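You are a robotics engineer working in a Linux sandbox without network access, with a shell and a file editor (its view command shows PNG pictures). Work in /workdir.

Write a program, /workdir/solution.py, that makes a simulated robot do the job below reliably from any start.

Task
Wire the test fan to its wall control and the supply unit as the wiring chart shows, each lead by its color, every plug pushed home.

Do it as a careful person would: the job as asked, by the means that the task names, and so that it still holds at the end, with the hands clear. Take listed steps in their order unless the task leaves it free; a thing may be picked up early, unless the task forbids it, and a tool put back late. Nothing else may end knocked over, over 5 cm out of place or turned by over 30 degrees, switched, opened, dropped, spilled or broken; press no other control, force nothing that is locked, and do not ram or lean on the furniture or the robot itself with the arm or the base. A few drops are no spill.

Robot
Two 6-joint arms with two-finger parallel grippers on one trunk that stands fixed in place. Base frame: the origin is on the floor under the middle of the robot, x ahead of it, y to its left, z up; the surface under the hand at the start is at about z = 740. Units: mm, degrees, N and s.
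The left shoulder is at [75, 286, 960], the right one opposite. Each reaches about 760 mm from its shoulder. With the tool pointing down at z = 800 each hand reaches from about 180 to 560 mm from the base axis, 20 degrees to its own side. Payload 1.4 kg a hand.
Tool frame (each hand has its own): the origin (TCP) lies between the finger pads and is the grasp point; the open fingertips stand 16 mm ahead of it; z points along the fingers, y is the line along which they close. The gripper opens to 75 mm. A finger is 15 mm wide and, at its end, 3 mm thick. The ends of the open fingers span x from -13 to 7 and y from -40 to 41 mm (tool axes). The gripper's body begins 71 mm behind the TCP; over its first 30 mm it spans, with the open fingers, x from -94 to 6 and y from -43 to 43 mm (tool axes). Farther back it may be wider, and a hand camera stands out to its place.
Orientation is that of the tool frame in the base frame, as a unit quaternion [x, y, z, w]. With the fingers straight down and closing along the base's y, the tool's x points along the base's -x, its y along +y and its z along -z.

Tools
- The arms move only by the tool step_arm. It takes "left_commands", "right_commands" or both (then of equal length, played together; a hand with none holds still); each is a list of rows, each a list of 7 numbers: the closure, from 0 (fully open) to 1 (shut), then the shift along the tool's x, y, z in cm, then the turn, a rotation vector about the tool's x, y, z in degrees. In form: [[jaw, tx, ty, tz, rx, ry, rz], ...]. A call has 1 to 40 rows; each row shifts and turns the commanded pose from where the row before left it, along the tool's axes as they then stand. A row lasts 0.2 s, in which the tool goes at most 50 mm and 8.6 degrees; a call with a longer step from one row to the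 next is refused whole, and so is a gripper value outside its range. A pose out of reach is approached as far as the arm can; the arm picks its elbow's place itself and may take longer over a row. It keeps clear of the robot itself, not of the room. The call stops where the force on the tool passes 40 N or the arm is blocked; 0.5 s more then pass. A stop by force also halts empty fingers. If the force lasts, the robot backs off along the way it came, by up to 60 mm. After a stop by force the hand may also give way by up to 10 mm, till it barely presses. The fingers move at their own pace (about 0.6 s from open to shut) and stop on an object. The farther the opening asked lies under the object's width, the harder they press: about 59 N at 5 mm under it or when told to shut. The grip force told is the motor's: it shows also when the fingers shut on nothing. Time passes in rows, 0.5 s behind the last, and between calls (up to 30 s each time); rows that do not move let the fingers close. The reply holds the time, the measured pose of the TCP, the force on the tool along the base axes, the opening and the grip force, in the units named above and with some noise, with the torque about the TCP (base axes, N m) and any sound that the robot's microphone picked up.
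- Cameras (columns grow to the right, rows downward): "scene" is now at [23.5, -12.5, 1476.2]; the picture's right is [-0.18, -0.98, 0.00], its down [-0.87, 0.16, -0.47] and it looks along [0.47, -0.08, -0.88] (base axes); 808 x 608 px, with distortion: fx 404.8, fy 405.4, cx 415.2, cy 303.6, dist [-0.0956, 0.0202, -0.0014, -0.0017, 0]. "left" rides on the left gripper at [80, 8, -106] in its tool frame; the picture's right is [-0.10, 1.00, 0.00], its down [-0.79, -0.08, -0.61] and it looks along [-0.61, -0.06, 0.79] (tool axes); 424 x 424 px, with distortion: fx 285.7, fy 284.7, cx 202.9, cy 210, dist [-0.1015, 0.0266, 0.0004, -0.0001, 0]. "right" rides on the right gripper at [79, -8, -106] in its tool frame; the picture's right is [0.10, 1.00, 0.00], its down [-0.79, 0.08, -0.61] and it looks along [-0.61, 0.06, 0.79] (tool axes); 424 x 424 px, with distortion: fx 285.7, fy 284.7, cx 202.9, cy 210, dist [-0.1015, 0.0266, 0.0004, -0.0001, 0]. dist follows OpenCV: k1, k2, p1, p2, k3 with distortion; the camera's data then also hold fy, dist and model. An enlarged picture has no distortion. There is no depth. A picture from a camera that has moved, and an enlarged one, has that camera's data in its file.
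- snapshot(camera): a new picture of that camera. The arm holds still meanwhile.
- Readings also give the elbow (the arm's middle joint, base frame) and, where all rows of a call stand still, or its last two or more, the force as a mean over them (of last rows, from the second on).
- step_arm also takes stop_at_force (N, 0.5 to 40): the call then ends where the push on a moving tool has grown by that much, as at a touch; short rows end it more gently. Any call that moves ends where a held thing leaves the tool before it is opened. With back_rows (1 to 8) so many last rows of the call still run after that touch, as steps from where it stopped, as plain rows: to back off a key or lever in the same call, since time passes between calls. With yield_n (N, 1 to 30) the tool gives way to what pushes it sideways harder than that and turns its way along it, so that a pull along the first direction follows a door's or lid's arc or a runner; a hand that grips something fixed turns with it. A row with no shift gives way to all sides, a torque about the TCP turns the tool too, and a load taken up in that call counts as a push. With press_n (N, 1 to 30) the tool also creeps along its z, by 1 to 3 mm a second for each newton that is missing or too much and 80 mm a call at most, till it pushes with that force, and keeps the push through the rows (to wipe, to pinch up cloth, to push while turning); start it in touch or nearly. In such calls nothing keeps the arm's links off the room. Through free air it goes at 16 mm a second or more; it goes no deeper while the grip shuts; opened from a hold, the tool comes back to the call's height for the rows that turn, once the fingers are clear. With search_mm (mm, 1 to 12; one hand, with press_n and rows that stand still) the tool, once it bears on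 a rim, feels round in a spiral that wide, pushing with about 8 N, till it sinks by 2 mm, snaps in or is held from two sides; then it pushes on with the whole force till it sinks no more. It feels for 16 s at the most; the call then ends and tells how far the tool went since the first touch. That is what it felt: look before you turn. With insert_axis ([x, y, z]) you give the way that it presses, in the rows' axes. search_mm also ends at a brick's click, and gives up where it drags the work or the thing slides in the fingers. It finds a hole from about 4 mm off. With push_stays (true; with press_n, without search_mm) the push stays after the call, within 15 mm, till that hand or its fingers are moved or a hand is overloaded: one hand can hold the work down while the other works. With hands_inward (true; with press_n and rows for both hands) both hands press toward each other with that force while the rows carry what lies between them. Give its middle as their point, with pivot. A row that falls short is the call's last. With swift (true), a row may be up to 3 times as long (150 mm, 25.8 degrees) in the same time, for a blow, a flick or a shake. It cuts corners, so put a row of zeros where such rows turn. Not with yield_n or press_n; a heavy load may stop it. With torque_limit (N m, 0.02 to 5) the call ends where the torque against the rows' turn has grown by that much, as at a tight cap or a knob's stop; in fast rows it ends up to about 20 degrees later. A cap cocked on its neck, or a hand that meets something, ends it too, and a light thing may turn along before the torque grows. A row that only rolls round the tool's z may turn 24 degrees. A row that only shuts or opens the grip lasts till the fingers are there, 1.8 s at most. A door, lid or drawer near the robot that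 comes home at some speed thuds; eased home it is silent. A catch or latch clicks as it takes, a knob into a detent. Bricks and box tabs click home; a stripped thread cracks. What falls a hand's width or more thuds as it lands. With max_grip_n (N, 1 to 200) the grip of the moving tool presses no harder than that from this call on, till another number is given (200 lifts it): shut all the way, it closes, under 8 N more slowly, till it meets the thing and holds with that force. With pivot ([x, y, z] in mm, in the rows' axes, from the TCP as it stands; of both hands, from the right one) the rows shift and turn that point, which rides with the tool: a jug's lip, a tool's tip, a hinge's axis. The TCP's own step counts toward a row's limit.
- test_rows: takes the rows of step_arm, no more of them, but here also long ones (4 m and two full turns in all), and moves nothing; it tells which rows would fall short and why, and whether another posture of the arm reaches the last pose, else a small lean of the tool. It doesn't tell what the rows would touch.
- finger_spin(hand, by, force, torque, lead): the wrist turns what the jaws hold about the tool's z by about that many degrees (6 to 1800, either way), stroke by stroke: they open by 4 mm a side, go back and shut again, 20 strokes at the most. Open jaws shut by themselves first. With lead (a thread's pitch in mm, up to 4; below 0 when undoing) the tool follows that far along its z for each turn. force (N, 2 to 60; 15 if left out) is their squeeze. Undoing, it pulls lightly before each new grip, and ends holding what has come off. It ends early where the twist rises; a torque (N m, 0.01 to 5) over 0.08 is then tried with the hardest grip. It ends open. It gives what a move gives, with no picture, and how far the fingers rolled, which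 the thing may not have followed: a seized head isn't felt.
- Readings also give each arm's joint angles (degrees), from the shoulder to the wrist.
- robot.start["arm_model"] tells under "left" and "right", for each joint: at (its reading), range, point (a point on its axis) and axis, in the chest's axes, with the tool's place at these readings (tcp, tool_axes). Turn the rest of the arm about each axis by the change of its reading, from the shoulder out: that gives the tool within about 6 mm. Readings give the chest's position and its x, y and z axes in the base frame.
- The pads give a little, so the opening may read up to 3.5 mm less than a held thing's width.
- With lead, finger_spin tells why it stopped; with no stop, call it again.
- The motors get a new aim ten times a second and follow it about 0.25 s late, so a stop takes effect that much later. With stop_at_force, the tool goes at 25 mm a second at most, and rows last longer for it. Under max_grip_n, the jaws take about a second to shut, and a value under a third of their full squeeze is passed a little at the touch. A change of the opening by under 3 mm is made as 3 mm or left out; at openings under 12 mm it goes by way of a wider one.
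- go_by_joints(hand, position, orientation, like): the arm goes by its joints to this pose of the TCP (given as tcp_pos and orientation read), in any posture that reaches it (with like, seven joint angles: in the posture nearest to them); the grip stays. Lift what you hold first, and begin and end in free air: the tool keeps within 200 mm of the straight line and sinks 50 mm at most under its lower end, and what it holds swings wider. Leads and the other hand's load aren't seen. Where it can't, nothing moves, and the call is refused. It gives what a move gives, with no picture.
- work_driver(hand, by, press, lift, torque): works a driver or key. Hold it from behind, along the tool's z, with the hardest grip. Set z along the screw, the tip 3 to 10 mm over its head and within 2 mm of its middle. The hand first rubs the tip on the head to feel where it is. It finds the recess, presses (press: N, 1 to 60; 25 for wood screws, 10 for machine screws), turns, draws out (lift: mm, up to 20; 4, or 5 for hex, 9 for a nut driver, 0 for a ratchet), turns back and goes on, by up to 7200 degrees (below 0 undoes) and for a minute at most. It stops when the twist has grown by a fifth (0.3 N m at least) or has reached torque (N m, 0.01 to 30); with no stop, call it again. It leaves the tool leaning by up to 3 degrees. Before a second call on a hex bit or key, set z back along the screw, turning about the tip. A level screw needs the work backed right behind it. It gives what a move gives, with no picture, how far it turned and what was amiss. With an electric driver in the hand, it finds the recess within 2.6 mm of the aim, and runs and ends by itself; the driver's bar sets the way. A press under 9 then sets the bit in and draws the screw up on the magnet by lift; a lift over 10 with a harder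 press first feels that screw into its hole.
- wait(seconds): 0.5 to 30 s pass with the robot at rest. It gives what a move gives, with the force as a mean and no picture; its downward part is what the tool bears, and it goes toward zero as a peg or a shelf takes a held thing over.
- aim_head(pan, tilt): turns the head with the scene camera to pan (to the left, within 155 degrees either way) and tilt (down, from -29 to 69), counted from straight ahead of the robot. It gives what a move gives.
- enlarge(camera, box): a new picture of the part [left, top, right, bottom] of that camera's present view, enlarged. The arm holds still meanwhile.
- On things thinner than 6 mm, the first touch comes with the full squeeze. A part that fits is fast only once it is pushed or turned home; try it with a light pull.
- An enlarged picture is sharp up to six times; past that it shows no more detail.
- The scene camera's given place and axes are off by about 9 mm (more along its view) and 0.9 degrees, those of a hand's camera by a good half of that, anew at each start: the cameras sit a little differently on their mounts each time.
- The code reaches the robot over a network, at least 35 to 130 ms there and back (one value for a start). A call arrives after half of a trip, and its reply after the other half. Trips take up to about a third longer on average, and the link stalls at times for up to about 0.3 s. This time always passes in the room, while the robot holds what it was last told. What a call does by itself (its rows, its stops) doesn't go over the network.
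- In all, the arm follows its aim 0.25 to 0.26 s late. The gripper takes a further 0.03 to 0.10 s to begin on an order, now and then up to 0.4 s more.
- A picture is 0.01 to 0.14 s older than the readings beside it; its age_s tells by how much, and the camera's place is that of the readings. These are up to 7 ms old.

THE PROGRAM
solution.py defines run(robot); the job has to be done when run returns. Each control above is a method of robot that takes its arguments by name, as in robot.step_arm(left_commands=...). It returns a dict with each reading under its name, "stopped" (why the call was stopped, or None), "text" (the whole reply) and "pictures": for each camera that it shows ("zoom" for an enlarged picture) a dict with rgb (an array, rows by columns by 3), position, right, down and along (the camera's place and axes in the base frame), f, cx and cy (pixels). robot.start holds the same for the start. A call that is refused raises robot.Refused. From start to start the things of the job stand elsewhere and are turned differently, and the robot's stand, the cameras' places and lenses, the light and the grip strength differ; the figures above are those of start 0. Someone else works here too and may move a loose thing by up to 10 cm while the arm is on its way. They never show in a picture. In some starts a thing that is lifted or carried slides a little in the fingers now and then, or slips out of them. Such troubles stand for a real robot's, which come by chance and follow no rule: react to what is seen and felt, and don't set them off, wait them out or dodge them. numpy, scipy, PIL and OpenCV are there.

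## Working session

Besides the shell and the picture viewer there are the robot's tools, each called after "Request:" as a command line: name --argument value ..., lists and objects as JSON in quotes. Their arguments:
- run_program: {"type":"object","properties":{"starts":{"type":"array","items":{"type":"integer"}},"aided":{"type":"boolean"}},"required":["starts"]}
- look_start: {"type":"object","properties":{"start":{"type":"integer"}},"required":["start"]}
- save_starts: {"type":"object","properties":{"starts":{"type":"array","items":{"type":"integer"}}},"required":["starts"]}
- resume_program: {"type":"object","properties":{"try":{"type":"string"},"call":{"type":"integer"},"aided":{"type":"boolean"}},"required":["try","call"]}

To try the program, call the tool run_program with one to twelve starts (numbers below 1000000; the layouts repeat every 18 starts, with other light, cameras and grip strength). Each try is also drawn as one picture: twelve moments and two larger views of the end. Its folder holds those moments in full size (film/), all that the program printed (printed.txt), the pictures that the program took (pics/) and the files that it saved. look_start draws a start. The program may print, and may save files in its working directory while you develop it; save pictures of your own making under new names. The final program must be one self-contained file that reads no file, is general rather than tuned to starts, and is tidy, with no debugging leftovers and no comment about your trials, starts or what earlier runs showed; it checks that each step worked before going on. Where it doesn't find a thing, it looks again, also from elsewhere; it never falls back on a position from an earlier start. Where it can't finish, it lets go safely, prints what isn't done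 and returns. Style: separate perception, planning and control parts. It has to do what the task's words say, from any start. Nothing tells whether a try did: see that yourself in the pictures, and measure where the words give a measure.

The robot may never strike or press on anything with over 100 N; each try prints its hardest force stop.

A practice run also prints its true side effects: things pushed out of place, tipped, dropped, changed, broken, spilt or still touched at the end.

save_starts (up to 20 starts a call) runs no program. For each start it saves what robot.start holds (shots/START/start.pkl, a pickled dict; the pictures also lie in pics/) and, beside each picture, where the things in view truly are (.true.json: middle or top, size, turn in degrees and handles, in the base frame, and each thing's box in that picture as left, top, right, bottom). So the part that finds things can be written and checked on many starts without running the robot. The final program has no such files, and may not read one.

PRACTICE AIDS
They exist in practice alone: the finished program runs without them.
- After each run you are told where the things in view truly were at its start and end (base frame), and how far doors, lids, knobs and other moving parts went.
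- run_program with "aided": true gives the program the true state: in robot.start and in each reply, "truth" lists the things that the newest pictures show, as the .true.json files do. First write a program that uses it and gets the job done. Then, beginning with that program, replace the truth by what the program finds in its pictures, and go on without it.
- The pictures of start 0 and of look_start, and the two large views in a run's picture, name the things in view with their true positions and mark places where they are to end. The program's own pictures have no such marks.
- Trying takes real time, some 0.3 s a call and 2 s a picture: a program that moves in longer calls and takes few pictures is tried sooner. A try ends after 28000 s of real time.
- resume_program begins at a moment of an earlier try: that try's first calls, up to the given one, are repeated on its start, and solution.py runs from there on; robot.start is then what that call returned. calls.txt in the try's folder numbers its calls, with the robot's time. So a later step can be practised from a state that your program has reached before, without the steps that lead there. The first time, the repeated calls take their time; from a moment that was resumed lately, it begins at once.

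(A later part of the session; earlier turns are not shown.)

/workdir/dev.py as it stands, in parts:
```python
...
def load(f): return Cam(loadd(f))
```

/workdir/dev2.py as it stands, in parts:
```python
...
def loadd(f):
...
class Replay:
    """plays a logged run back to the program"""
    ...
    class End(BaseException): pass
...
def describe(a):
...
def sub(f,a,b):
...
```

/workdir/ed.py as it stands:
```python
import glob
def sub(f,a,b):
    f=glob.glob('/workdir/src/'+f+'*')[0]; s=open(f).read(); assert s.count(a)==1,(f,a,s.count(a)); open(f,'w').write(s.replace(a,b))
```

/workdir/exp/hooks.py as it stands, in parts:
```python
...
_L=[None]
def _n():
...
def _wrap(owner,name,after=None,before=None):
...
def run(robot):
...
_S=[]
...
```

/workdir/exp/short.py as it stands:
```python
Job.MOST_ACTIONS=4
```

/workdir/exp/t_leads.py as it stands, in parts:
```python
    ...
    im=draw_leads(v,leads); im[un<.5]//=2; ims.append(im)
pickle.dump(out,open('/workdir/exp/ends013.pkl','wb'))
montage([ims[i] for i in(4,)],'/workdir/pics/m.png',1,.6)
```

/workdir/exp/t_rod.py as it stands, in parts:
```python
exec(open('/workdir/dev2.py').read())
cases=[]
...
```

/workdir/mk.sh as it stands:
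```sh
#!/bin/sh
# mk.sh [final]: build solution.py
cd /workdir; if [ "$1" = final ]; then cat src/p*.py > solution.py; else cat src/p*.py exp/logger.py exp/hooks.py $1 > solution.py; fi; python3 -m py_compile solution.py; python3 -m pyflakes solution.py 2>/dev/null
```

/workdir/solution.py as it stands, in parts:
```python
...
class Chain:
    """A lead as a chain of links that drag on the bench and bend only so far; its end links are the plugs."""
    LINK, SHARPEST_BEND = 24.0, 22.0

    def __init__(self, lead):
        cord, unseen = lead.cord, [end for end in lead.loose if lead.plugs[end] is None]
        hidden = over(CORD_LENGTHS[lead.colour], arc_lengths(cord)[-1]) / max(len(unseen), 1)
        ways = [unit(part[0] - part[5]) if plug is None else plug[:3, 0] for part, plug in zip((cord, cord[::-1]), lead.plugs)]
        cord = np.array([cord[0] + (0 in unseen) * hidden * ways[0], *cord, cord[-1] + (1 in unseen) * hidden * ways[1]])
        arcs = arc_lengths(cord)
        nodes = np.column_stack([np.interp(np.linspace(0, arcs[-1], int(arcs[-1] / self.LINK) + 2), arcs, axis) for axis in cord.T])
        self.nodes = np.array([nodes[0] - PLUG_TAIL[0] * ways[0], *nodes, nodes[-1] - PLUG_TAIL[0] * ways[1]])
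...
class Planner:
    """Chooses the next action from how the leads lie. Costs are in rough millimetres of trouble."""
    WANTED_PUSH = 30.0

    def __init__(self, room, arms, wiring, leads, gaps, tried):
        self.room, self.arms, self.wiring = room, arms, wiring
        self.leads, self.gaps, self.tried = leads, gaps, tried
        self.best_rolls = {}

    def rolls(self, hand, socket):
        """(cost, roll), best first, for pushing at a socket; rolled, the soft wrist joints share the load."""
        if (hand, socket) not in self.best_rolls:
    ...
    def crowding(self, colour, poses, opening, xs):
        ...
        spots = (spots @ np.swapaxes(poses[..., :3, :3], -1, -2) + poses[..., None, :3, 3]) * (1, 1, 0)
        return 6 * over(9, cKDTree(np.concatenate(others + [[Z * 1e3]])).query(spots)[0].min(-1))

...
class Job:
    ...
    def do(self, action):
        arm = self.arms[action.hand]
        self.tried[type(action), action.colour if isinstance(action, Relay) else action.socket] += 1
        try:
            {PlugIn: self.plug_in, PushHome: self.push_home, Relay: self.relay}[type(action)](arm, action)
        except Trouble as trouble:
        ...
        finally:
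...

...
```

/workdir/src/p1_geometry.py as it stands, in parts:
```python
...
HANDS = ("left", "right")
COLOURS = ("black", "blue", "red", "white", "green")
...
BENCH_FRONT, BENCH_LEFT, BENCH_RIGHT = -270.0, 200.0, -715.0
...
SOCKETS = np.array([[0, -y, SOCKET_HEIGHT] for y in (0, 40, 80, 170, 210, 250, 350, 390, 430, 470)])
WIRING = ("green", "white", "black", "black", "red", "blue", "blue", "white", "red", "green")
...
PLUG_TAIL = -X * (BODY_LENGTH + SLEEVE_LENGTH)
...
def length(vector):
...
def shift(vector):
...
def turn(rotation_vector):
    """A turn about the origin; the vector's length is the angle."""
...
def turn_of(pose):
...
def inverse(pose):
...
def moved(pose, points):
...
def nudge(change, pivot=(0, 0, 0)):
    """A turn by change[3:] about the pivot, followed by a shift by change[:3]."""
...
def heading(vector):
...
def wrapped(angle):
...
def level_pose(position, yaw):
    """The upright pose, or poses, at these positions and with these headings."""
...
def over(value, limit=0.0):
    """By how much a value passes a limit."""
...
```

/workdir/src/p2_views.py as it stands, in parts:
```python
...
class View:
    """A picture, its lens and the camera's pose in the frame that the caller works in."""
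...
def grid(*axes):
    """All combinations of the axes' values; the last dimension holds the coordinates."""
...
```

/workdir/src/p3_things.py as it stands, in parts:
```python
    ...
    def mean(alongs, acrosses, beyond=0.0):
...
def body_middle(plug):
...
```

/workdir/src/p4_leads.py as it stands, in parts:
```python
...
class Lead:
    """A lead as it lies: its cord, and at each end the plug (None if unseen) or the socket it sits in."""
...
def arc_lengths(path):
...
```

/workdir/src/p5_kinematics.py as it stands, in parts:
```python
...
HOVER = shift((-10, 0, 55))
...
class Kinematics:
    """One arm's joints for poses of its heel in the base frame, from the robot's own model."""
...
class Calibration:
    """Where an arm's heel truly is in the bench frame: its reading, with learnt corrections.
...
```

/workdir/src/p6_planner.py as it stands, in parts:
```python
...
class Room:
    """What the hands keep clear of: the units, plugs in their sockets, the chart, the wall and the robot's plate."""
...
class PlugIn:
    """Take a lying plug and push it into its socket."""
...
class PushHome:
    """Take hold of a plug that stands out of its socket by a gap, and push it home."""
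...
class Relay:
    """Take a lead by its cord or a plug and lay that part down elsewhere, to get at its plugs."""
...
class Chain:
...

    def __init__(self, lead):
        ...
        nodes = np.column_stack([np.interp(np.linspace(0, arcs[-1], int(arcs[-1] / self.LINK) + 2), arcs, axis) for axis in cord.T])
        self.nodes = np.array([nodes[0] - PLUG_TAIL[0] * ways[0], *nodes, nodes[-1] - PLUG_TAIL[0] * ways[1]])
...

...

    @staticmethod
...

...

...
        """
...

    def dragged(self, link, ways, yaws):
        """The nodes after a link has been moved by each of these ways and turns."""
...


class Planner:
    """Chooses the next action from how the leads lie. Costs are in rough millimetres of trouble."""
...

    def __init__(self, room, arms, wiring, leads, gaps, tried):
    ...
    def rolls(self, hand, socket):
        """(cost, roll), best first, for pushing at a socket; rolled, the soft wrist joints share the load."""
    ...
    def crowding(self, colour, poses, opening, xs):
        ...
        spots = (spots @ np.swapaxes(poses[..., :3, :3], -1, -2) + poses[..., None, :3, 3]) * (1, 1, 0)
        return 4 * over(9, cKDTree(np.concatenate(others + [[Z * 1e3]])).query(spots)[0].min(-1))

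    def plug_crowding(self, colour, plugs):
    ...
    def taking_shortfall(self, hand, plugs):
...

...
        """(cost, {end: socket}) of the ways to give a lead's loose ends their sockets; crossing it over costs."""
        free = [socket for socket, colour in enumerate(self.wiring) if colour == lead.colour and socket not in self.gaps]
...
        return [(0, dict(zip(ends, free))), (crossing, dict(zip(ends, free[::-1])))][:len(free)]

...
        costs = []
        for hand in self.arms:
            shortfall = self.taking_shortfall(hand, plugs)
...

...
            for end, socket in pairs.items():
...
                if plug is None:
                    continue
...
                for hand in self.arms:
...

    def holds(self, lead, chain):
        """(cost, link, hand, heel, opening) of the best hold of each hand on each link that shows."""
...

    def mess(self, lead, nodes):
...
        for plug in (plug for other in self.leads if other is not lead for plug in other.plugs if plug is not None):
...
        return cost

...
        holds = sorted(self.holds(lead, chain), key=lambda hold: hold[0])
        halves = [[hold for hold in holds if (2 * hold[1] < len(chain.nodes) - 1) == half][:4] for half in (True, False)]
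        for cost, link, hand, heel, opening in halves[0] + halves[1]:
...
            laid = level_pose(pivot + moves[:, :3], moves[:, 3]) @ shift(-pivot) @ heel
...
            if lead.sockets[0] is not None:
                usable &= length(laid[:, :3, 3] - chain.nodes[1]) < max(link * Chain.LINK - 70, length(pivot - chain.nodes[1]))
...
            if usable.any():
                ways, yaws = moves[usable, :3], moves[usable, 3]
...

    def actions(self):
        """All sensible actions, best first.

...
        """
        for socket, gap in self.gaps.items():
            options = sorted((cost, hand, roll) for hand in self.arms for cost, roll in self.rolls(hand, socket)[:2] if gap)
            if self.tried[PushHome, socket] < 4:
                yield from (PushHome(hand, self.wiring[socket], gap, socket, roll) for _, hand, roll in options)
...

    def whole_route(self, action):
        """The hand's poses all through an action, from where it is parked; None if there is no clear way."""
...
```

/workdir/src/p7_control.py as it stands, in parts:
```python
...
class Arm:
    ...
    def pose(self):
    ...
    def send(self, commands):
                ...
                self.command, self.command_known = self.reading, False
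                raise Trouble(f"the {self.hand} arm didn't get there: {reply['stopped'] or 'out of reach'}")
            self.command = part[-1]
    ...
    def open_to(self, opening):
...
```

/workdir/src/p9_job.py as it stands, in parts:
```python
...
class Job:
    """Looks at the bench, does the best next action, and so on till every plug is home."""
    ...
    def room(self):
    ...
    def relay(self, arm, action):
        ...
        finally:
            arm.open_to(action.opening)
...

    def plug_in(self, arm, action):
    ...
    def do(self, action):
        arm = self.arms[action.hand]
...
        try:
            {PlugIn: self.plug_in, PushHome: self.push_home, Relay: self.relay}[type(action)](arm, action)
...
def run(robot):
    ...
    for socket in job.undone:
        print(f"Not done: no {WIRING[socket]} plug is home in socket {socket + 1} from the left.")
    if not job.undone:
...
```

```bash
cd /workdir && python3 - <<'E'
s=open('src/p6_planner.py').read()
from ed import sub
a=s.index('    def dragged(self'); b=s.index('class Planner:')
s=s[:a]+'''    def trailing(self, nodes, drag, ways, yaws):
        """How nodes that trail from a hold, with this drag on their plug, lie from it after each way and turn.

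        In each small step they slide and bend as little as they can. Places are complex numbers here.
        """
        places, step = np.tile(nodes @ (1, 1j, 0), (len(ways), 1)), (ways @ (1, 1j, 0))[:, None] / self.STEPS
        spin, joints = 1j * np.radians(yaws)[:, None] / self.STEPS, len(nodes) - 1
        drags = np.minimum(arc_lengths(nodes) / self.LIFTED, 1) ** 2
        drags[-2:] *= drag
        for _ in range(self.STEPS):
            swings = 1j * (places[:, :, None] - places[:, None, :-1]) * np.tri(len(nodes), joints, -1)
            weighted = np.swapaxes(swings.conj(), 1, 2) * drags
            bends = np.linalg.solve((weighted @ swings).real + self.STIFFNESS * np.eye(joints),
                                    -(weighted @ (step + spin * places)[..., None]).real)[..., 0]
            links = np.diff(places) * np.exp(1j * np.cumsum(bends, 1))
            places = np.cumsum(np.hstack([places[:, :1], links]), 1) * np.exp(spin)
        return np.stack([places.real, places.imag, 0 * places.real], -1)

    def dragged(self, link, ways, yaws):
        """The nodes after a link has been moved by each of these ways and turns."""
        nodes = self.nodes - self.middle(link)
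        first, last = (self.trailing(part, drag, ways, yaws) for part, drag in zip((nodes[link::-1], nodes[link + 1:]), self.drags))
        return np.hstack([first[:, ::-1], last]) + self.middle(link) + ways[:, None]


'''+s[b:]
s=s.replace('''    """A lead as a chain of links that drag on the bench and bend only so far; its end links are the plugs."""
    LINK, SHARPEST_BEND = 24.0, 22.0
''','''    """A lead as a chain of links that drag on the bench and resist bending; its end links are the plugs."""
    LINK, LIFTED, STIFFNESS, STEPS = 24.0, 150.0, 250.0 ** 2, 8
''').replace('''nodes[-1] - PLUG_TAIL[0] * ways[1]])
''','''nodes[-1] - PLUG_TAIL[0] * ways[1]])
        self.drags = [2 if socket is None else 300 for socket in lead.sockets]

    def middle(self, link):
        return self.nodes[link:link + 2].mean(0)
''')
a=s.index('    def pairings(self'); b=s.index('    def holds(self')
s=s[:a]+'''    def pairings(self, lead, chain):
        """(cost, {end: socket}) of the ways to give a lead's loose ends their sockets; crossing it over costs."""
        free = [socket for socket, colour in enumerate(self.wiring) if colour == lead.colour and socket not in self.gaps]
        ends = sorted(lead.loose, key=lambda end: -chain.nodes[-end, 1])
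        crossing = length(SOCKETS[free[0]] - SOCKETS[free[-1]]) ** 2 / 400
        return [(0, dict(zip(ends, free))), (crossing, dict(zip(ends, free[::-1])))][:len(free)]

    def awkwardness(self, lead, nodes, end, socket):
        """The cost of bringing an end into a socket, were the lead to lie about in each of these ways."""
        plugs = Chain.plug(nodes, end)[:, None] @ self.DOUBTS
        costs = []
        for hand in self.arms:
            shortfall = self.taking_shortfall(hand, plugs)
            costs.append((60 * (shortfall > 0) + 2 * shortfall).mean(1) + (self.rolls(hand, socket) + [(1e3,)])[0][0])
        return np.min(costs, 0) + self.plug_crowding(lead.colour, plugs).mean(1)

    def plug_ins(self, lead, chain):
        """(cost, action) for each way to plug in an end of this lead as it lies, and so to drag the other."""
        for crossing, pairs in self.pairings(lead, chain):
            for end, socket in pairs.items():
                plug, link = lead.plugs[end], end * (len(chain.nodes) - 2)
                if plug is None:
                    continue
                way = (SOCKETS[socket] + PLUG_TAIL / 2 - chain.middle(link)) * (1, 1, 0)
                nodes = chain.dragged(link, way[None], -heading(plug[None, :3, 0]))
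                cost = crossing + self.plug_crowding(lead.colour, plug) + length(way) / 40 + 30 * self.tried[PlugIn, socket]
                if len(pairs) == 2:
                    cost += self.LATER * self.awkwardness(lead, nodes, 1 - end, pairs[1 - end])[0] + self.mess(lead, nodes)[0]
                for hand in self.arms:
                    if self.taking_shortfall(hand, plug) == 0:
                        yield from ((cost + more, PlugIn(hand, lead.colour, plug, socket, roll))
                                    for more, roll in self.rolls(hand, socket)[:2])

'''+s[b:]
a=s.index('    def mess(self'); b=s.index('    def whole_route(self')
s=s[:a]+'''    def mess(self, lead, nodes):
        """The cost of a lead's loose plugs lying near an edge or the units, and of its cord lying over other plugs."""
        x, y, _ = np.moveaxis(nodes[:, [node for end in lead.loose for node in ((0, 1, 3), (-1, -2, -4))[end]]], -1, 0)
        cost = 2 * (over(BENCH_FRONT + 25, x) + over(y, BENCH_LEFT - 20) + over(BENCH_RIGHT + 50, y) + over(x, -10) / 2).max(1)
        for plug in (plug for other in self.leads if other is not lead for plug in other.plugs if plug is not None):
            cost += over(22, length(nodes - body_middle(plug)).min(1))
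        return cost

    def relays(self, lead, chain):
        """(cost, action) for the best ways to lay a lead so that a plug of it is easier to take."""
        moves = grid(np.arange(-125, 126, 25), np.arange(-160, 161, 40), [0], np.arange(-125, 126, 25)).reshape(-1, 4)
        holds = sorted(self.holds(lead, chain), key=lambda hold: hold[0])
        halves = [[hold for hold in holds if (2 * hold[1] < len(chain.nodes) - 1) == half][:4] for half in (True, False)]
        for cost, link, hand, heel, opening in halves[0] + halves[1]:
            pivot = chain.middle(link)
            laid = level_pose(pivot + moves[:, :3], moves[:, 3]) @ shift(-pivot) @ heel
            usable = (laid[:, 0, 3] > BENCH_FRONT + 25) & (length(moves) > 45)
            if lead.sockets[0] is not None:
                usable &= length(laid[:, :3, 3] - chain.nodes[1]) < max(link * Chain.LINK - 70, length(pivot - chain.nodes[1]))
            usable[usable] = self.room.shortfall(self.arms[hand], [laid[usable], HOVER @ laid[usable]], opening + 10).max(0) == 0
            if usable.any():
                ways, yaws = moves[usable, :3], moves[usable, 3]
                nodes, afters = chain.dragged(link, ways, yaws * self.TURN_KEPT), []
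                for crossing, pairs in self.pairings(lead, chain):
                    ends = [self.awkwardness(lead, nodes, end, socket) for end, socket in pairs.items()]
                    afters.append(crossing + self.LATER * np.sum(ends, 0) + (1 - self.LATER) * np.min(ends, 0))
                bends = [np.diff(heading(np.diff(shape, axis=-2))) for shape in (nodes, chain.nodes)]
                costs = cost + np.min(afters, 0) + self.mess(lead, nodes) + length(ways) / 12 + length(wrapped(bends[0] - bends[1])) / 2
                yield from ((costs[k], Relay(hand, lead.colour, heel, laid[usable][k], opening)) for k in np.argsort(costs)[:2])

    def actions(self):
        """All sensible actions, best first.

        The short leads go in before the long ones, whose cords would lie across their plugs;
        a lead that has given trouble waits for a while.
        """
        for socket, gap in self.gaps.items():
            options = sorted((cost, hand, roll) for hand in self.arms for cost, roll in self.rolls(hand, socket)[:2] if gap)
            if self.tried[PushHome, socket] < 4:
                yield from (PushHome(hand, self.wiring[socket], gap, socket, roll) for _, hand, roll in options)
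        for lead in sorted(self.leads, key=lambda lead: COLOURS.index(lead.colour) + over(self.tried[lead.colour], 5)):
            if lead.loose:
                chain, detour = Chain(lead), self.RELAY_COST + 10 * self.tried[Relay, lead.colour]
                options = list(self.plug_ins(lead, chain))
                if all(cost > detour for cost, _ in options):
                    options += [(cost + detour, relay) for cost, relay in self.relays(lead, chain)]
                yield from (action for _, action in sorted(options, key=lambda option: option[0])[:10])

'''+s[b:]
s=s.replace('''    WANTED_PUSH = 30.0
''','''    WANTED_PUSH, RELAY_COST = 30.0, 50.0
    LATER = 0.4  # the weight of an end that will be dragged about before its turn comes
    TURN_KEPT = 0.8  # the share of a turn that a cord doesn't spring back from
    DOUBTS = np.array([nudge(np.r_[0, aside, 0, 0, 0, yaw], PLUG_TAIL) for aside, yaw in ((6, 12), (-6, -12))])
''').replace("return 6 * over(9, cKDTree","return 4 * over(9, cKDTree")
open('src/p6_planner.py','w').write(s)
sub('p9','''        self.tried[type(action), action.colour if isinstance(action, Relay) else action.socket] += 1
''','''        self.tried.update([action.colour, (type(action), action.colour if isinstance(action, Relay) else action.socket)])
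''')
sub('p9','''            arm.open_to(action.opening)
''','''            arm.open_to(action.opening)
        for socket, colour in enumerate(WIRING):
            self.tried[PlugIn, socket] *= colour != action.colour
''')
E
cat > exp/t_plan.py <<'E'
# plays the whole job offline on the chain model
exec(open('/workdir/dev2.py').read())
E=pickle.load(open('/workdir/exp/ends013.pkl','rb'))
def relead(l,nodes,sockets):
    a=arc_lengths(nodes[1:-1]); cord=np.column_stack([np.interp(np.arange(0,a[-1],4),a,x) for x in nodes[1:-1].T])
    return Lead(l.colour,cord,tuple(Chain.plug(nodes,e) if sockets[e] is None and nodes[-e,0]>-270 else None for e in(0,1)),sockets)
for n in map(int,sys.argv[1:]) if sys.argv[1:] else E:
    b,Ls=E[n]; st=pickle.load(open(f'/workdir/shots/{n}/start.pkl','rb')); ib=inverse(b); b=inverse(level_pose((*ib[:2,3],740),heading(ib[:3,0])))
    arms={h:Calibration(Kinematics(st,h)) for h in HANDS}
    for a in arms.values(): a.base=b
    leads=[Lead(*l) for l in Ls]; gaps={}; tried=Counter(); t=time.time(); print('==',n); line=''
    for step in range(24):
        if len(gaps)==10: break
        P=Planner(Room(b,gaps),arms,WIRING,leads,gaps,tried); A=next((a for a in P.actions() if P.whole_route(a)),None)
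        if A is None: print('STUCK'); break
        i=COLOURS.index(A.colour); l=leads[i]; c=Chain(l); tried[A.colour]+=1
        if isinstance(A,Relay):
            tried[Relay,A.colour]+=1; link=length((c.nodes[1:]+c.nodes[:-1])/2-A.taken[:3,3]).argmin(); M=A.laid@inverse(A.taken); piv=c.middle(link)
            leads[i]=relead(l,c.dragged(link,(moved(M,piv)-piv)[None],turn_of(M)[2:]*.8)[0],l.sockets); print('  ',line,describe(A)[6:],'link',link,len(c.nodes)-2); line=''
        else:
            e=int(A.plug is l.plugs[1]); link=e*(len(c.nodes)-2); nodes=c.dragged(link,((SOCKETS[A.socket]+PLUG_TAIL/2-c.middle(link))*(1,1,0))[None],-heading(A.plug[None,:3,0]))[0]
            leads[i]=relead(l,nodes[::-1] if e else nodes,(A.socket,l.sockets[0])); gaps[A.socket]=0; line+='%s%d '%(A.hand[0],A.socket)
    print('  ',line,'%.0fs'%(time.time()-t))
E
export OMP_NUM_THREADS=1 OPENBLAS_NUM_THREADS=1; (timeout 550 python3 exp/t_plan.py 0 1 4 > /tmp/a.txt 2>&1 &  timeout 550 python3 exp/t_plan.py 9 16 3 > /tmp/b.txt 2>&1; wait); cat /tmp/a.txt /tmp/b.txt
```

```text
== 0
   r2 r3  left blue at [-61.  10.] op 24 lean [0. 0.] by [-44. 119.] yaw -25 link 16 16
   l6 r5 l8 r4 r1 r7 r0 r9  5s
== 1
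   r2 r3  left blue at [-131.  -18.] op 24 lean [0. 0.] by [-18.  82.] yaw -25 link 0 16
   l6 r5  left red at [-47.  93.] op 24 lean [0. 0.] by [53. 80.] yaw -25 link 0 19
   l8 r4 r7 r1 r0 r9  5s
== 4
    right black at [ -58. -266.] op 17 lean [-15.   0.] by [-75. -40.] yaw -0 link 4 16
   r3  right black at [ -93. -177.] op 17 lean [-15.   0.] by [-50.  38.] yaw 25 link 13 15
   r2  right blue at [ -26. -385.] op 24 lean [  0. -16.] by [ -44. -119.] yaw 25 link 16 16
   r6  right blue at [-21. -38.] op 24 lean [-14. -24.] by [-47. -82.] yaw -50 link 15 15
   r5 r4 r8  right white at [-174. -372.] op 17 lean [0. 0.] by [  52. -160.] yaw 25 link 21 23
   r7 r1 r0 r9  7s
== 9
    right black at [ -10. -544.] op 24 lean [0. 8.] by [-78.   1.] yaw -25 link 0 16
   r2 r3  right blue at [ -33. -475.] op 24 lean [ 0. 16.] by [ -50. -120.] yaw -0 link 0 16
   r5 r6  left red at [-71. 122.] op 24 lean [0. 0.] by [32. 40.] yaw -25 link 19 19
    right red at [ -35. -145.] op 17 lean [-15. -12.] by [-127.  -40.] yaw -25 link 7 19
   l4 r8 r1 r7 r0 r9  8s
== 16
   r2  right black at [ -39. -394.] op 17 lean [  0. -12.] by [-23.  41.] yaw 25 link 14 15
   r3  left blue at [ -29. -227.] op 17 lean [-29.  12.] by [-75.   0.] yaw -0 link 3 16
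   l5 r6 r4 r8 r1 r7 r9  left green at [-226.   57.] op 24 lean [0. 0.] by [52. -0.] yaw -25 link 26 26
   l0  6s
== 3
   r2  right black at [ -47. -430.] op 24 lean [ 0. -8.] by [-19.  42.] yaw 25 link 15 15
   l3  left blue at [ -43. -211.] op 17 lean [0. 6.] by [-75.  80.] yaw -0 link 7 15
   l5 l6 l8  left red at [-135.  -12.] op 24 lean [0. 0.] by [  6. -42.] yaw -25 link 19 19
   r4 l7 l1 r9 l0  6s
```

```bash
cd /workdir && echo "Job.MOST_ACTIONS=22" > exp/short.py && ./mk.sh exp/short.py
```

```text
(no output)
```

Request:
run_program --starts '[0,1,3,4,7,10,14,16]' --aided true

```text
start 0: the program ran to its end; ended at 1069 s after 1132 calls; force stops 0; side effects: none; picture: runs/015_start0/film.png
truly, at the start (base frame, mm): green test lead middle [273.0, -79.0, 742.0]; green lead plug middle [279.0, 252.0, 746.0], turned -179.0 degrees; green lead plug middle [270.0, -410.0, 746.0], turned -176.0 degrees; white test lead middle [352.0, -181.0, 742.0]; white lead plug middle [319.0, 108.0, 746.0], turned -6.0 degrees; white lead plug middle [390.0, -470.0, 746.0], turned -171.0 degrees; red test lead middle [342.0, -12.0, 743.0]; red lead plug middle [344.0, 226.0, 746.0], turned 2.0 degrees; red lead plug middle [280.0, -238.0, 746.0], turned 149.0 degrees; black test lead middle [402.0, -228.0, 743.0]; black lead plug middle [395.0, -28.0, 746.0], turned -16.0 degrees; black lead plug middle [426.0, -427.0, 746.0], turned -1.0 degrees; blue test lead middle [412.0, -52.0, 744.0]; blue lead plug middle [434.0, 142.0, 746.0], turned -174.0 degrees; blue lead plug middle [311.0, -217.0, 746.0], turned -29.0 degrees
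truly, at the end (base frame, mm): green test lead middle [296.0, -127.0, 750.0]; green lead plug middle [338.0, 148.0, 746.0], turned 124.0 degrees; green lead plug middle [483.0, -335.0, 785.0], turned 90.0 degrees; white test lead middle [358.0, -81.0, 757.0]; white lead plug middle [483.0, 95.0, 785.0], turned 111.0 degrees; white lead plug middle [482.0, -255.0, 785.0], turned -88.0 degrees; red test lead middle [377.0, -157.0, 759.0]; red lead plug middle [483.0, -75.0, 785.0], turned 91.0 degrees; red lead plug middle [483.0, -295.0, 785.0], turned -88.0 degrees; black test lead middle [397.0, -35.0, 764.0]; black lead plug middle [483.0, 55.0, 785.0], turned 94.0 degrees; black lead plug middle [483.0, -35.0, 785.0], turned -88.0 degrees; blue test lead middle [395.0, -124.0, 769.0]; blue lead plug middle [483.0, -115.0, 785.0], turned 86.0 degrees; blue lead plug middle [483.0, -215.0, 785.0], turned 94.0 degrees

start 1: the program ran to its end; ended at 632 s after 611 calls; force stops 1, the hardest at 40 N; side effects: wi red lead a on the floor; wi red lead b on the floor; picture: runs/015_start1/film.png
truly, at the start (base frame, mm): green test lead middle [292.0, -128.0, 742.0]; green lead plug middle [264.0, 202.0, 746.0], turned -173.0 degrees; green lead plug middle [320.0, -458.0, 746.0], turned -170.0 degrees; white test lead middle [338.0, -72.0, 742.0]; white lead plug middle [314.0, 218.0, 746.0], turned -24.0 degrees; white lead plug middle [365.0, -362.0, 746.0], turned -168.0 degrees; red test lead middle [361.0, 69.0, 743.0]; red lead plug middle [449.0, 284.0, 746.0], turned 175.0 degrees; red lead plug middle [194.0, -78.0, 717.0], turned 9.0 degrees; black test lead middle [366.0, -203.0, 746.0]; black lead plug middle [256.0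, -35.0, 752.0], turned -175.0 degrees; black lead plug middle [480.0, -369.0, 746.0], turned 34.0 degrees; blue test lead middle [435.0, -24.0, 744.0]; blue lead plug middle [365.0, 163.0, 746.0], turned -159.0 degrees; blue lead plug middle [463.0, -221.0, 746.0], turned 1.0 degrees; wiring chart middle [672.0, -12.0, 873.0], turned -91.0 degrees
truly, at the end (base frame, mm): green test lead middle [292.0, -128.0, 742.0]; green lead plug middle [264.0, 202.0, 746.0], turned -173.0 degrees; white test lead middle [347.0, -53.0, 752.0]; white lead plug middle [482.0, 145.0, 785.0], turned -88.0 degrees; red test lead middle [159.0, 223.0, 56.0]; red lead plug middle [10.0, 169.0, 54.0], turned -105.0 degrees; red lead plug middle [259.0, 398.0, 6.0], turned 175.0 degrees; black test lead middle [348.0, 58.0, 753.0]; black lead plug middle [380.0, 200.0, 746.0], turned 134.0 degrees; black lead plug middle [482.0, 15.0, 785.0], turned 89.0 degrees; blue test lead middle [376.0, -117.0, 764.0]; blue lead plug middle [483.0, -65.0, 785.0], turned 92.0 degrees; blue lead plug middle [482.0, -165.0, 785.0], turned -86.0 degrees

start 3: the program ran to its end; ended at 945 s after 1018 calls; force stops 1, the hardest at 40 N; side effects: none; picture: runs/015_start3/film.png
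truly, at the start (base frame, mm): green test lead middle [324.0, 12.0, 742.0]; green lead plug middle [264.0, 333.0, 746.0], turned -171.0 degrees; green lead plug middle [388.0, -309.0, 746.0], turned -167.0 degrees; white test lead middle [317.0, 52.0, 743.0]; white lead plug middle [318.0, 342.0, 746.0], turned -179.0 degrees; white lead plug middle [303.0, -238.0, 746.0], turned -2.0 degrees; red test lead middle [358.0, 79.0, 743.0]; red lead plug middle [354.0, 316.0, 746.0], turned 179.0 degrees; red lead plug middle [335.0, -159.0, 746.0], turned -7.0 degrees; black test lead middle [427.0, -25.0, 743.0]; black lead plug middle [388.0, 173.0, 746.0], turned 6.0 degrees; black lead plug middle [467.0, -221.0, 746.0], turned 5.0 degrees; blue test lead middle [457.0, 81.0, 743.0]; blue lead plug middle [427.0, 279.0, 746.0], turned -164.0 degrees; blue lead plug middle [486.0, -118.0, 746.0], turned 2.0 degrees; wiring chart middle [680.0, 141.0, 873.0], turned -96.0 degrees
truly, at the end (base frame, mm): green test lead middle [356.0, 47.0, 757.0]; green lead plug middle [477.0, 285.0, 784.0], turned 102.0 degrees; green lead plug middle [483.0, -185.0, 785.0], turned 89.0 degrees; white test lead middle [315.0, 55.0, 749.0]; white lead plug middle [325.0, 320.0, 746.0], turned 155.0 degrees; white lead plug middle [483.0, -105.0, 785.0], turned -77.0 degrees; red test lead middle [372.0, -19.0, 760.0]; red lead plug middle [483.0, 75.0, 785.0], turned -154.0 degrees; red lead plug middle [483.0, -145.0, 785.0], turned -87.0 degrees; black test lead middle [396.0, 123.0, 763.0]; black lead plug middle [483.0, 205.0, 785.0], turned -91.0 degrees; black lead plug middle [483.0, 115.0, 785.0], turned 90.0 degrees; blue test lead middle [384.0, -1.0, 763.0];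 blue lead plug middle [482.0, 35.0, 785.0], turned -95.0 degrees; blue lead plug middle [483.0, -65.0, 785.0], turned 75.0 degrees

start 4: the program ran to its end; ended at 891 s after 940 calls; force stops 1, the hardest at 40 N; side effects: none; picture: runs/015_start4/film.png
truly, at the start (base frame, mm): green test lead middle [376.0, -298.0, 742.0]; green lead plug middle [623.0, -77.0, 746.0], turned -49.0 degrees; white test lead middle [457.0, -198.0, 744.0]; white lead plug middle [684.0, -18.0, 746.0], turned 127.0 degrees; white lead plug middle [218.0, -361.0, 746.0], turned -53.0 degrees; red test lead middle [358.0, -235.0, 745.0]; red lead plug middle [545.0, -87.0, 746.0], turned -61.0 degrees; red lead plug middle [206.0, -419.0, 746.0], turned 143.0 degrees; black test lead middle [360.0, -379.0, 743.0]; black lead plug middle [537.0, -288.0, 746.0], turned -67.0 degrees; black lead plug middle [201.0, -499.0, 746.0], turned 126.0 degrees; blue test lead middle [501.0, -285.0, 743.0]; blue lead plug middle [643.0, -145.0, 746.0], turned 143.0 degrees; blue lead plug middle [369.0, -434.0, 746.0], turned -147.0 degrees
truly, at the end (base frame, mm): green test lead middle [379.0, -305.0, 742.0]; green lead plug middle [621.0, -80.0, 746.0], turned 141.0 degrees; green lead plug middle [138.0, -531.0, 746.0], turned 135.0 degrees; white test lead middle [399.0, -280.0, 752.0]; white lead plug middle [621.0, -204.0, 785.0], turned 35.0 degrees; white lead plug middle [259.0, -514.0, 746.0], turned -3.0 degrees; red test lead middle [340.0, -318.0, 764.0]; red lead plug middle [501.0, -324.0, 785.0], turned 34.0 degrees; red lead plug middle [345.0, -479.0, 785.0], turned 47.0 degrees; black test lead middle [469.0, -223.0, 765.0];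 black lead plug middle [592.0, -232.0, 785.0], turned 46.0 degrees; black lead plug middle [529.0, -296.0, 785.0], turned -134.0 degrees; blue test lead middle [373.0, -306.0, 764.0]; blue lead plug middle [468.0, -348.0, 785.0], turned -129.0 degrees; blue lead plug middle [401.0, -423.0, 785.0], turned 49.0 degrees

start 7: the program ran to its end; ended at 861 s after 960 calls; force stops 1, the hardest at 40 N; side effects: none; picture: runs/015_start7/film.png
truly, at the start (base frame, mm): green test lead middle [335.0, -98.0, 742.0]; green lead plug middle [272.0, 224.0, 746.0], turned -167.0 degrees; green lead plug middle [406.0, -420.0, 746.0], turned -164.0 degrees; white test lead middle [359.0, -73.0, 743.0]; white lead plug middle [386.0, 214.0, 746.0], turned 173.0 degrees; white lead plug middle [311.0, -357.0, 746.0], turned -10.0 degrees; red test lead middle [333.0, 3.0, 744.0]; red lead plug middle [306.0, 239.0, 746.0], turned 15.0 degrees; red lead plug middle [353.0, -234.0, 746.0], turned -180.0 degrees; black test lead middle [402.0, -124.0, 746.0]; black lead plug middle [443.0, 70.0, 746.0], turned 175.0 degrees; black lead plug middle [308.0, -299.0, 746.0], turned -34.0 degrees; blue test lead middle [433.0, -99.0, 745.0]; blue lead plug middle [413.0, 101.0, 746.0], turned 4.0 degrees; blue lead plug middle [458.0, -299.0, 746.0], turned -172.0 degrees
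truly, at the end (base frame, mm): green test lead middle [361.0, -59.0, 757.0]; green lead plug middle [483.0, 185.0, 785.0], turned 92.0 degrees; green lead plug middle [483.0, -285.0, 785.0], turned 89.0 degrees; white test lead middle [361.0, -34.0, 760.0]; white lead plug middle [483.0, 145.0, 785.0], turned -92.0 degrees; white lead plug middle [482.0, -205.0, 785.0], turned -89.0 degrees; red test lead middle [367.0, -133.0, 763.0]; red lead plug middle [483.0, -25.0, 785.0], turned 93.0 degrees; red lead plug middle [483.0, -245.0, 785.0], turned -89.0 degrees; black test lead middle [415.0, 10.0, 767.0]; black lead plug middle [483.0, 105.0, 785.0], turned 91.0 degrees; black lead plug middle [483.0, 15.0, 785.0], turned 84.0 degrees; blue test lead middle [389.0, -105.0, 763.0]; blue lead plug middle [483.0, -65.0, 785.0], turned 88.0 degrees; blue lead plug middle [483.0, -165.0, 785.0], turned -89.0 degrees

start 10: the program ran to its end; ended at 890 s after 918 calls; force stops 0; side effects: none; picture: runs/015_start10/film.png
truly, at the start (base frame, mm): green test lead middle [355.0, 46.0, 742.0]; green lead plug middle [382.0, 376.0, 746.0], turned 177.0 degrees; green lead plug middle [328.0, -284.0, 746.0], turned -177.0 degrees; white test lead middle [404.0, -109.0, 743.0]; white lead plug middle [351.0, 175.0, 746.0], turned -180.0 degrees; white lead plug middle [452.0, -394.0, 746.0], turned 3.0 degrees; red test lead middle [432.0, 9.0, 743.0]; red lead plug middle [439.0, 248.0, 746.0], turned -12.0 degrees; red lead plug middle [385.0, -223.0, 746.0], turned 159.0 degrees; black test lead middle [497.0, -72.0, 743.0]; black lead plug middle [515.0, 128.0, 746.0], turned -10.0 degrees; black lead plug middle [480.0, -272.0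, 746.0], turned -10.0 degrees; blue test lead middle [490.0, 96.0, 743.0]; blue lead plug middle [521.0, 295.0, 746.0], turned 179.0 degrees; blue lead plug middle [457.0, -102.0, 746.0], turned -16.0 degrees
truly, at the end (base frame, mm): green test lead middle [355.0, 51.0, 742.0]; green lead plug middle [383.0, 381.0, 746.0], turned -176.0 degrees; green lead plug middle [328.0, -279.0, 746.0], turned -177.0 degrees; white test lead middle [386.0, -67.0, 754.0]; white lead plug middle [351.0, 193.0, 746.0], turned -180.0 degrees; white lead plug middle [533.0, -155.0, 785.0], turned -90.0 degrees; red test lead middle [417.0, -75.0, 764.0]; red lead plug middle [533.0, 25.0, 785.0], turned -90.0 degrees; red lead plug middle [533.0, -195.0, 785.0], turned -90.0 degrees; black test lead middle [428.0, 103.0, 763.0]; black lead plug middle [532.0, 155.0, 785.0], turned -91.0 degrees; black lead plug middle [532.0, 65.0, 785.0], turned -89.0 degrees; blue test lead middle [427.0, -70.0, 764.0]; blue lead plug middle [533.0, -15.0, 785.0], turned -92.0 degrees; blue lead plug middle [533.0, -115.0, 785.0], turned -88.0 degrees

start 14: the program ran to its end; ended at 725 s after 771 calls; force stops 0; side effects: none; picture: runs/015_start14/film.png
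truly, at the start (base frame, mm): green test lead middle [332.0, 56.0, 742.0]; green lead plug middle [326.0, 387.0, 746.0], turned -173.0 degrees; green lead plug middle [341.0, -274.0, 746.0], turned 177.0 degrees; white test lead middle [359.0, 39.0, 744.0]; white lead plug middle [424.0, 322.0, 746.0], turned 175.0 degrees; white lead plug middle [300.0, -242.0, 746.0], turned -1.0 degrees; red test lead middle [300.0, 79.0, 743.0]; red lead plug middle [295.0, 319.0, 746.0], turned -80.0 degrees; red lead plug middle [291.0, -162.0, 746.0], turned -164.0 degrees; black test lead middle [398.0, 3.0, 743.0]; black lead plug middle [350.0, 197.0, 746.0], turned 6.0 degrees; black lead plug middle [430.0, -195.0, 746.0], turned 3.0 degrees; blue test lead middle [395.0, 15.0, 744.0]; blue lead plug middle [427.0, 212.0, 746.0], turned 177.0 degrees; blue lead plug middle [352.0, -182.0, 746.0], turned -8.0 degrees; wiring chart middle [638.0, 44.0, 873.0], turned -94.0 degrees
truly, at the end (base frame, mm): green test lead middle [319.0, 50.0, 756.0]; green lead plug middle [433.0, 285.0, 785.0], turned 92.0 degrees; green lead plug middle [433.0, -185.0, 785.0], turned -87.0 degrees; white test lead middle [309.0, 65.0, 762.0]; white lead plug middle [433.0, 245.0, 785.0], turned -89.0 degrees; white lead plug middle [433.0, -105.0, 785.0], turned -91.0 degrees; red test lead middle [261.0, -14.0, 753.0]; red lead plug middle [433.0, 75.0, 785.0], turned -91.0 degrees; red lead plug middle [270.0, -205.0, 746.0], turned -142.0 degrees; black test lead middle [333.0, 143.0, 764.0]; black lead plug middle [433.0, 205.0, 785.0], turned -91.0 degrees; black lead plug middle [433.0, 115.0, 785.0], turned 86.0 degrees; blue test lead middle [326.0, -18.0, 764.0]; blue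 lead plug middle [433.0, 35.0, 785.0], turned -108.0 degrees; blue lead plug middle [433.0, -65.0, 785.0], turned 88.0 degrees

start 16: the program ran to its end; ended at 922 s after 965 calls; force stops 0; side effects: none; picture: runs/015_start16/film.png
truly, at the start (base frame, mm): green test lead middle [355.0, 8.0, 742.0]; green lead plug middle [310.0, 336.0, 746.0], turned -170.0 degrees; green lead plug middle [400.0, -320.0, 746.0], turned -169.0 degrees; white test lead middle [396.0, -45.0, 742.0]; white lead plug middle [355.0, 243.0, 746.0], turned -151.0 degrees; white lead plug middle [438.0, -333.0, 746.0], turned -169.0 degrees; red test lead middle [446.0, -21.0, 743.0]; red lead plug middle [400.0, 215.0, 746.0], turned 6.0 degrees; red lead plug middle [493.0, -257.0, 746.0], turned -158.0 degrees; black test lead middle [495.0, -87.0, 743.0]; black lead plug middle [433.0, 104.0, 746.0], turned 10.0 degrees; blue test lead middle [499.0, 161.0, 743.0]; blue lead plug middle [480.0, 360.0, 746.0], turned -156.0 degrees; blue lead plug middle [574.0, -16.0, 749.0], turned -66.0 degrees
truly, at the end (base frame, mm): green test lead middle [411.0, 34.0, 759.0]; green lead plug middle [533.0, 285.0, 785.0], turned 91.0 degrees; green lead plug middle [533.0, -185.0, 785.0], turned 89.0 degrees; white test lead middle [379.0, -20.0, 754.0]; white lead plug middle [432.0, 46.0, 747.0], turned -95.0 degrees; white lead plug middle [533.0, -105.0, 785.0], turned -89.0 degrees; red test lead middle [418.0, -26.0, 760.0]; red lead plug middle [533.0, 75.0, 785.0], turned -91.0 degrees; red lead plug middle [533.0, -145.0, 785.0], turned -90.0 degrees; black test lead middle [428.0, 158.0, 762.0]; black lead plug middle [533.0, 205.0,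 785.0], turned -91.0 degrees; black lead plug middle [533.0, 115.0, 785.0], turned 82.0 degrees; blue test lead middle [431.0, -12.0, 771.0]; blue lead plug middle [533.0, -65.0, 785.0], turned 90.0 degrees; blue lead plug middle [533.0, 35.0, 785.0], turned 90.0 degrees
```

```bash
cd /workdir
cat > sm.py <<'E'
# python3 sm.py 015 [starts]: one line per action
import sys,glob,re
for d in sorted(glob.glob('/workdir/runs/%s_*'%sys.argv[1]),key=lambda d:int(d.split('start')[1])):
    if sys.argv[2:] and d.split('start')[1] not in sys.argv[2:]: continue
    out=[]; sv=''
    for l in open(d+'/printed.txt'):
        l=l.rstrip()
        if l.startswith('--'):
            p=l.split()[3:]; sv=' '.join(x for x in p if '?' in x)+''.join(' no-'+c for c in('black','blue','red','white','green') if c+':' not in l)+(l[l.index('{'):] if '{}' not in l else '')
        elif l.startswith('=='):
            p=l.split(); out.append('%d/%s %s%s%s'%(len([o for o in out if '/' in o[:4]]),p[1],'['+sv.strip()+']' if sv else '',{'Relay':'~','PlugIn':'','PushHome':'H'}[p[3]]+p[4][0],'-'+p[5] if p[3]=='Relay' else p[6][2:]))
        elif 'LEFT' in l: out[-1]+=' NOT '+l.split()[-1] if 'NOT' in l else ' ok'
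        elif 'SNAP' in l: out[-1]+=' %dN'%float(re.findall(r'[\d.]+',l)[0])
        elif l and not l.startswith(' ') and not l.startswith('Not done'):
            t=re.sub(r'^(With the \w+ lead|At socket \d+): (the )?','',l).replace('; the commanded pose is now the measured one','').replace("arm didn't get there: ",'')
            t=re.sub(r"\w+ (plug|lead) isn't where it was seen",'UNSEEN',t); t=re.sub(r'stopped in row \d+ \(\w+ hand\): (the )?','',t)
            if not out: out.append('')
            out[-1]+=' <'+t.rstrip('.')[:60]+'>'
    print('##',d.split('/')[-1],'|',' | '.join(out))
E
python3 sm.py 015
```

```text
## 015_start0 | 0/28 r2 15N ok | 1/86 r3 28N ok | 2/152 l5 15N ok | 3/224 l6 15N ok | 4/289 r4 18N ok | 5/356 ~r-red | 6/388 r8 22N ok | 7/460 r1 20N ok | 8/530 r7 15N ok | 9/598 r0 <right hand's camera doesn't find the sockets> | 10/648 r9 <right hand's camera doesn't find the sockets> | 11/691 r0 <right hand's camera doesn't find the sockets> | 12/729 r9 15N ok | 13/788 ~l-green | 14/820 r0 <right hand's camera doesn't find the sockets> | 15/861 r0 <right hand's camera doesn't find the sockets> | 16/910 r0 <right hand's camera doesn't find the sockets> | 17/951 ~l-green | 18/984 r0 <right hand's camera doesn't find the sockets> | 19/1024 r0 <right hand's camera doesn't find the sockets> | 20/1065 r0 <right hand's camera doesn't find the sockets> | 21/1106 ~l-green
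## 015_start1 | 0/30 [red:403p?]r2 <right force on the tool passed its limit at 40 N (the readin> NOT 9.6 | 1/120 [red:403p?{2: 4.4}]Hr2 <no plug shows between the fingers> | 2/140 [red:403p?{2: 4.4}]Hr2 <no plug shows between the fingers> | 3/159 [red:403p?{2: 4.4}]Hr2 <no plug shows between the fingers> | 4/180 [red:403p?{2: 4.4}]Hr2 <no plug shows between the fingers> | 5/201 [red:403p?{2: 4.4}]r3 22N ok | 6/270 [red:403p?{2: 4.4}]~l-blue | 7/302 [red:423??{2: 4.4}]l6 22N ok | 8/385 [red:423??{2: 4.4}]r5 22N ok | 9/455 [red:411??{2: 4.4}]r1 <UNSEEN> | 10/469 [red:411??{2: 4.4}]~r-red <UNSEEN> | 11/482 [no-red{2: 4.4}]r7 <UNSEEN> | 12/494 [red:423??{2: 4.4}]~r-red <UNSEEN> | 13/507 [red:423??{2: 4.4}]~r-red <UNSEEN> | 14/520 [red:423??{2: 4.4}]r1 18N ok | 15/591 [red:423??{2: 4.4}]~r-red <UNSEEN> | 16/604 [red:423??{2: 4.4}]~r-red <UNSEEN> <While withdrawing: the right out of reach> <While withdrawing: the right out of reach> <While withdrawing: the right out of reach> <Giving up: the right arm can't be drawn back>
## 015_start3 | 0/31 r2 24N ok | 1/123 l3 15N ok | 2/210 ~l-blue | 3/244 l6 15N ok | 4/310 r5 <UNSEEN> | 5/322 r5 <UNSEEN> | 6/334 r5 <UNSEEN> | 7/346 ~l-blue | 8/379 r5 <no plug shows between the fingers> | 9/413 l8 24N ok | 10/495 r4 24N ok | 11/592 r5 18N ok | 12/665 l7 18N ok | 13/736 l1 <UNSEEN> | 14/748 l1 <UNSEEN> | 15/760 ~l-white | 16/793 r1 <UNSEEN> | 17/807 l1 <UNSEEN> | 18/821 l1 <UNSEEN> | 19/835 r9 12N ok | 20/913 ~l-green | 21/945 r0 <right force on the tool passed its limit at 40 N (the readin> NOT 6.7
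## 015_start4 | 0/20 [black:327p? white:499p?]~r-black | 1/49 [white:499p?]r3 22N ok | 2/125 [white:499p?]r2 24N ok | 3/205 [white:499p?]~r-blue | 4/237 [white:467p?]r6 18N ok | 5/310 [white:467p?]r5 <right arm was blocked> <pin isn't in the hole> <no plug shows between the fingers> <blue plug doesn't go into its socket> <While withdrawing: the right force on the tool passed its li> | 6/440 [blue:331S? white:467p?]~r-blue <fingers missed the blue lead> | 7/462 [blue:331S? white:467p?]~r-blue <fingers missed the blue lead> | 8/485 [blue:331S? white:467p?]~r-blue <fingers missed the blue lead> | 9/508 [blue:331S? white:471p?]~r-blue <fingers missed the blue lead> | 10/532 [blue:331S? white:467p?]r4 20N ok | 11/598 [blue:331S? white:495p?]~r-blue <fingers missed the blue lead> | 12/621 [blue:331S? white:499p?]~r-white | 13/655 [blue:331S? red:407S? white:495p?]~r-red | 14/687 [blue:331S? white:495p?]r8 15N ok | 15/749 [blue:331S? white:495p?]r1 <UNSEEN> | 16/763 [blue:331S? white:491p?]r1 <UNSEEN> | 17/777 [blue:331S? white:495p?]~r-white | 18/807 [blue:331S?]r1 <no plug shows between the fingers> | 19/828 [blue:331S?]~r-white | 20/859 [blue:327S?]~r-blue <fingers missed the blue lead> | 21/882 [blue:331S?]r1 15N ok
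## 015_start7 | 0/30 r2 20N ok | 1/95 [black:323S?]~r-black | 2/127 ~r-black | 3/159 ~l-black | 4/191 ~r-black | 5/225 ~l-black | 6/257 r3 12N ok | 7/321 r6 15N ok | 8/387 r5 24N ok | 9/461 r4 18N ok | 10/532 r8 18N ok | 11/611 r7 <right force on the tool passed its limit at 40 N (the readin> NOT 9.3 | 12/693 [{7: 4.7}]Hl7 18N ok | 13/723 r1 18N ok | 14/796 r0 <right hand's camera doesn't find the sockets> | 15/829 r9 15N ok | 16/889 r0 24N ok <All ten plugs are home>
## 015_start10 | 0/30 ~l-black | 1/58 r2 20N ok | 2/145 l3 <UNSEEN> | 3/157 l3 <UNSEEN> | 4/169 l3 18N ok | 5/253 ~l-blue | 6/285 l6 20N ok | 7/378 l5 <UNSEEN> | 8/392 l5 <UNSEEN> | 9/406 l5 18N ok | 10/497 ~r-red | 11/529 r4 18N ok | 12/607 ~r-red | 13/638 l8 20N ok | 14/729 r7 24N ok | 15/799 r1 <UNSEEN> | 16/813 r1 <no plug shows between the fingers> | 17/841 ~l-white <UNSEEN> | 18/856 r1 <no plug shows between the fingers> | 19/883 ~l-white <UNSEEN> | 20/898 ~l-white <UNSEEN> | 21/913 l9 <UNSEEN>
## 015_start14 | 0/30 r2 18N ok | 1/105 ~l-black | 2/138 r3 15N ok | 3/202 ~l-blue | 4/234 r5 18N ok | 5/298 l6 <no plug shows between the fingers> | 6/317 l6 <UNSEEN> | 7/329 ~l-blue | 8/361 l6 20N ok | 9/430 l4 15N ok | 10/493 l1 24N ok | 11/563 l7 15N ok | 12/630 l9 15N ok | 13/705 l0 15N ok <Giving up: no way shows to get at the remaining plugs>
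## 015_start16 | 0/30 r2 15N ok | 1/107 r3 22N ok | 2/199 ~l-blue <fingers missed the blue lead> | 3/221 ~l-blue <fingers missed the blue lead> | 4/244 ~l-blue <fingers missed the blue lead> | 5/266 ~l-blue | 6/299 l6 <UNSEEN> | 7/311 l5 18N ok | 8/385 l6 18N ok | 9/452 r8 15N ok | 10/522 r4 18N ok | 11/600 [white:495p?]~l-white | 12/634 r7 24N ok | 13/704 l1 <UNSEEN> | 14/716 l1 <UNSEEN> | 15/728 l1 <UNSEEN> | 16/740 ~l-white | 17/771 l1 <UNSEEN> | 18/785 r9 20N ok | 19/858 ~l-green | 20/889 l0 18N ok | 21/958 r1 <UNSEEN>
```

```bash
cd /workdir && cat >> exp/hooks.py <<'E'
_C=[]; _K=[0]
_wrap(Link,'picture',after=lambda *a:_K.__setitem__(0,_K[0]+1))
def _case(name):
    def f(r,v,free,*a):
        a=[[(l.colour,l.cord,l.plugs,l.sockets) for l in x] if isinstance(x,list) and x and isinstance(x[0],Lead) else x for x in a]
        _C.append(dict(name=name,n=_n(),k=_K[0]-1,pose=v.pose.copy(),free=cv2.imencode('.png',np.uint8(free*255))[1],args=a,result=r,action=_S[-1].get('action') if _S else None))
    _wrap(globals(),name,after=f)
for _x in('sight_plug','sight_leads','fit_plug_in_hand','find_sockets','track_sockets'): _case(_x)
def _dump(*a):
    d=getattr(_L[0],'__dict__',{}).get('d','.'); _pickle.dump(_C,open(d+'/cases.pkl','wb'))
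    if d=='.': _pickle.dump(_S,open('surveys.pkl','wb'))
_wrap(Job,'do',after=_dump)
E
cat > exp/fast.py <<'E'
# fast replay (surveys and actions from surveys.pkl) to collect cases.pkl
exec(open('/workdir/dev2.py').read()); exec(open('/workdir/exp/logger.py').read()); exec(open('/workdir/exp/hooks.py').read())
R=Replay(sys.argv[1]); S=pickle.load(open(sys.argv[1]+'/surveys.pkl','rb'))
def survey(j):
    while R.i<len(R.L) and R.L[R.i][0]!='step_arm':
        if R.L[R.i][0]=='enlarge': R.k+=1; _K[0]+=1
        R.i+=1
    if not S or not S[0].get('action'): raise Replay.End()
    _S.append(S.pop(0)); j.leads=[Lead(*l) for l in _S[-1]['leads']]
Job.survey=survey; Job.next_action=lambda j:globals()[_S[-1]['action'][0]](**_S[-1]['action'][1])
with suppress(Replay.End): run(R)
E
cat >> dev2.py <<'E'
def cases(name,runs='0*'):
    for f in sorted(glob.glob('/workdir/runs/%s/cases.pkl'%(runs.replace('_','_start') if '_' in runs else runs+'_*'))):
        d=os.path.dirname(f); fs=[x for x in sorted(glob.glob(d+'/pics/*.png'),key=lambda f:int(os.path.basename(f).split('_')[0])) if '/000_' not in x]
        for c in pickle.load(open(f,'rb')):
            if c['name']==name and c['k']<len(fs): yield dict(c,file=fs[c['k']],dir=d,id=os.path.basename(d).replace('start','')+':%d'%c['n'])
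def view_of(c): return View(loadd(c['file']),c['pose'].copy()),np.float32(cv2.imdecode(c['free'],0)/255)
def label(im,t,s=.6): cv2.putText(im,t,(3,int(28*s)),0,s,(0,0,0),3); cv2.putText(im,t,(3,int(28*s)),0,s,(255,255,0),1); return im
E
export OMP_NUM_THREADS=1 OPENBLAS_NUM_THREADS=1; ls runs/015_start0/pics | wc -l; du -sh runs/015_start0; df -h /workdir | tail -1; time (ls -d runs/015_* | xargs -P2 -I{} sh -c 'python3 exp/fast.py {} 2>&1 | tail -1')
```

```text
782
156M	runs/015_start0
/dev/vda        252G  3.4G   78G   5% /
With the red lead: the red lead isn't where it was seen.
   1096 touch z -0.0 lag -7.4
With the white lead: the white lead isn't where it was seen.
   LEFT 0 snapped
   LEFT 0 snapped
   935 touch z 2.0 lag -6.1
With the blue lead: the fingers missed the blue lead.
   LEFT 0 snapped
real	2m47.477s
user	4m52.162s
sys	0m12.487s
```

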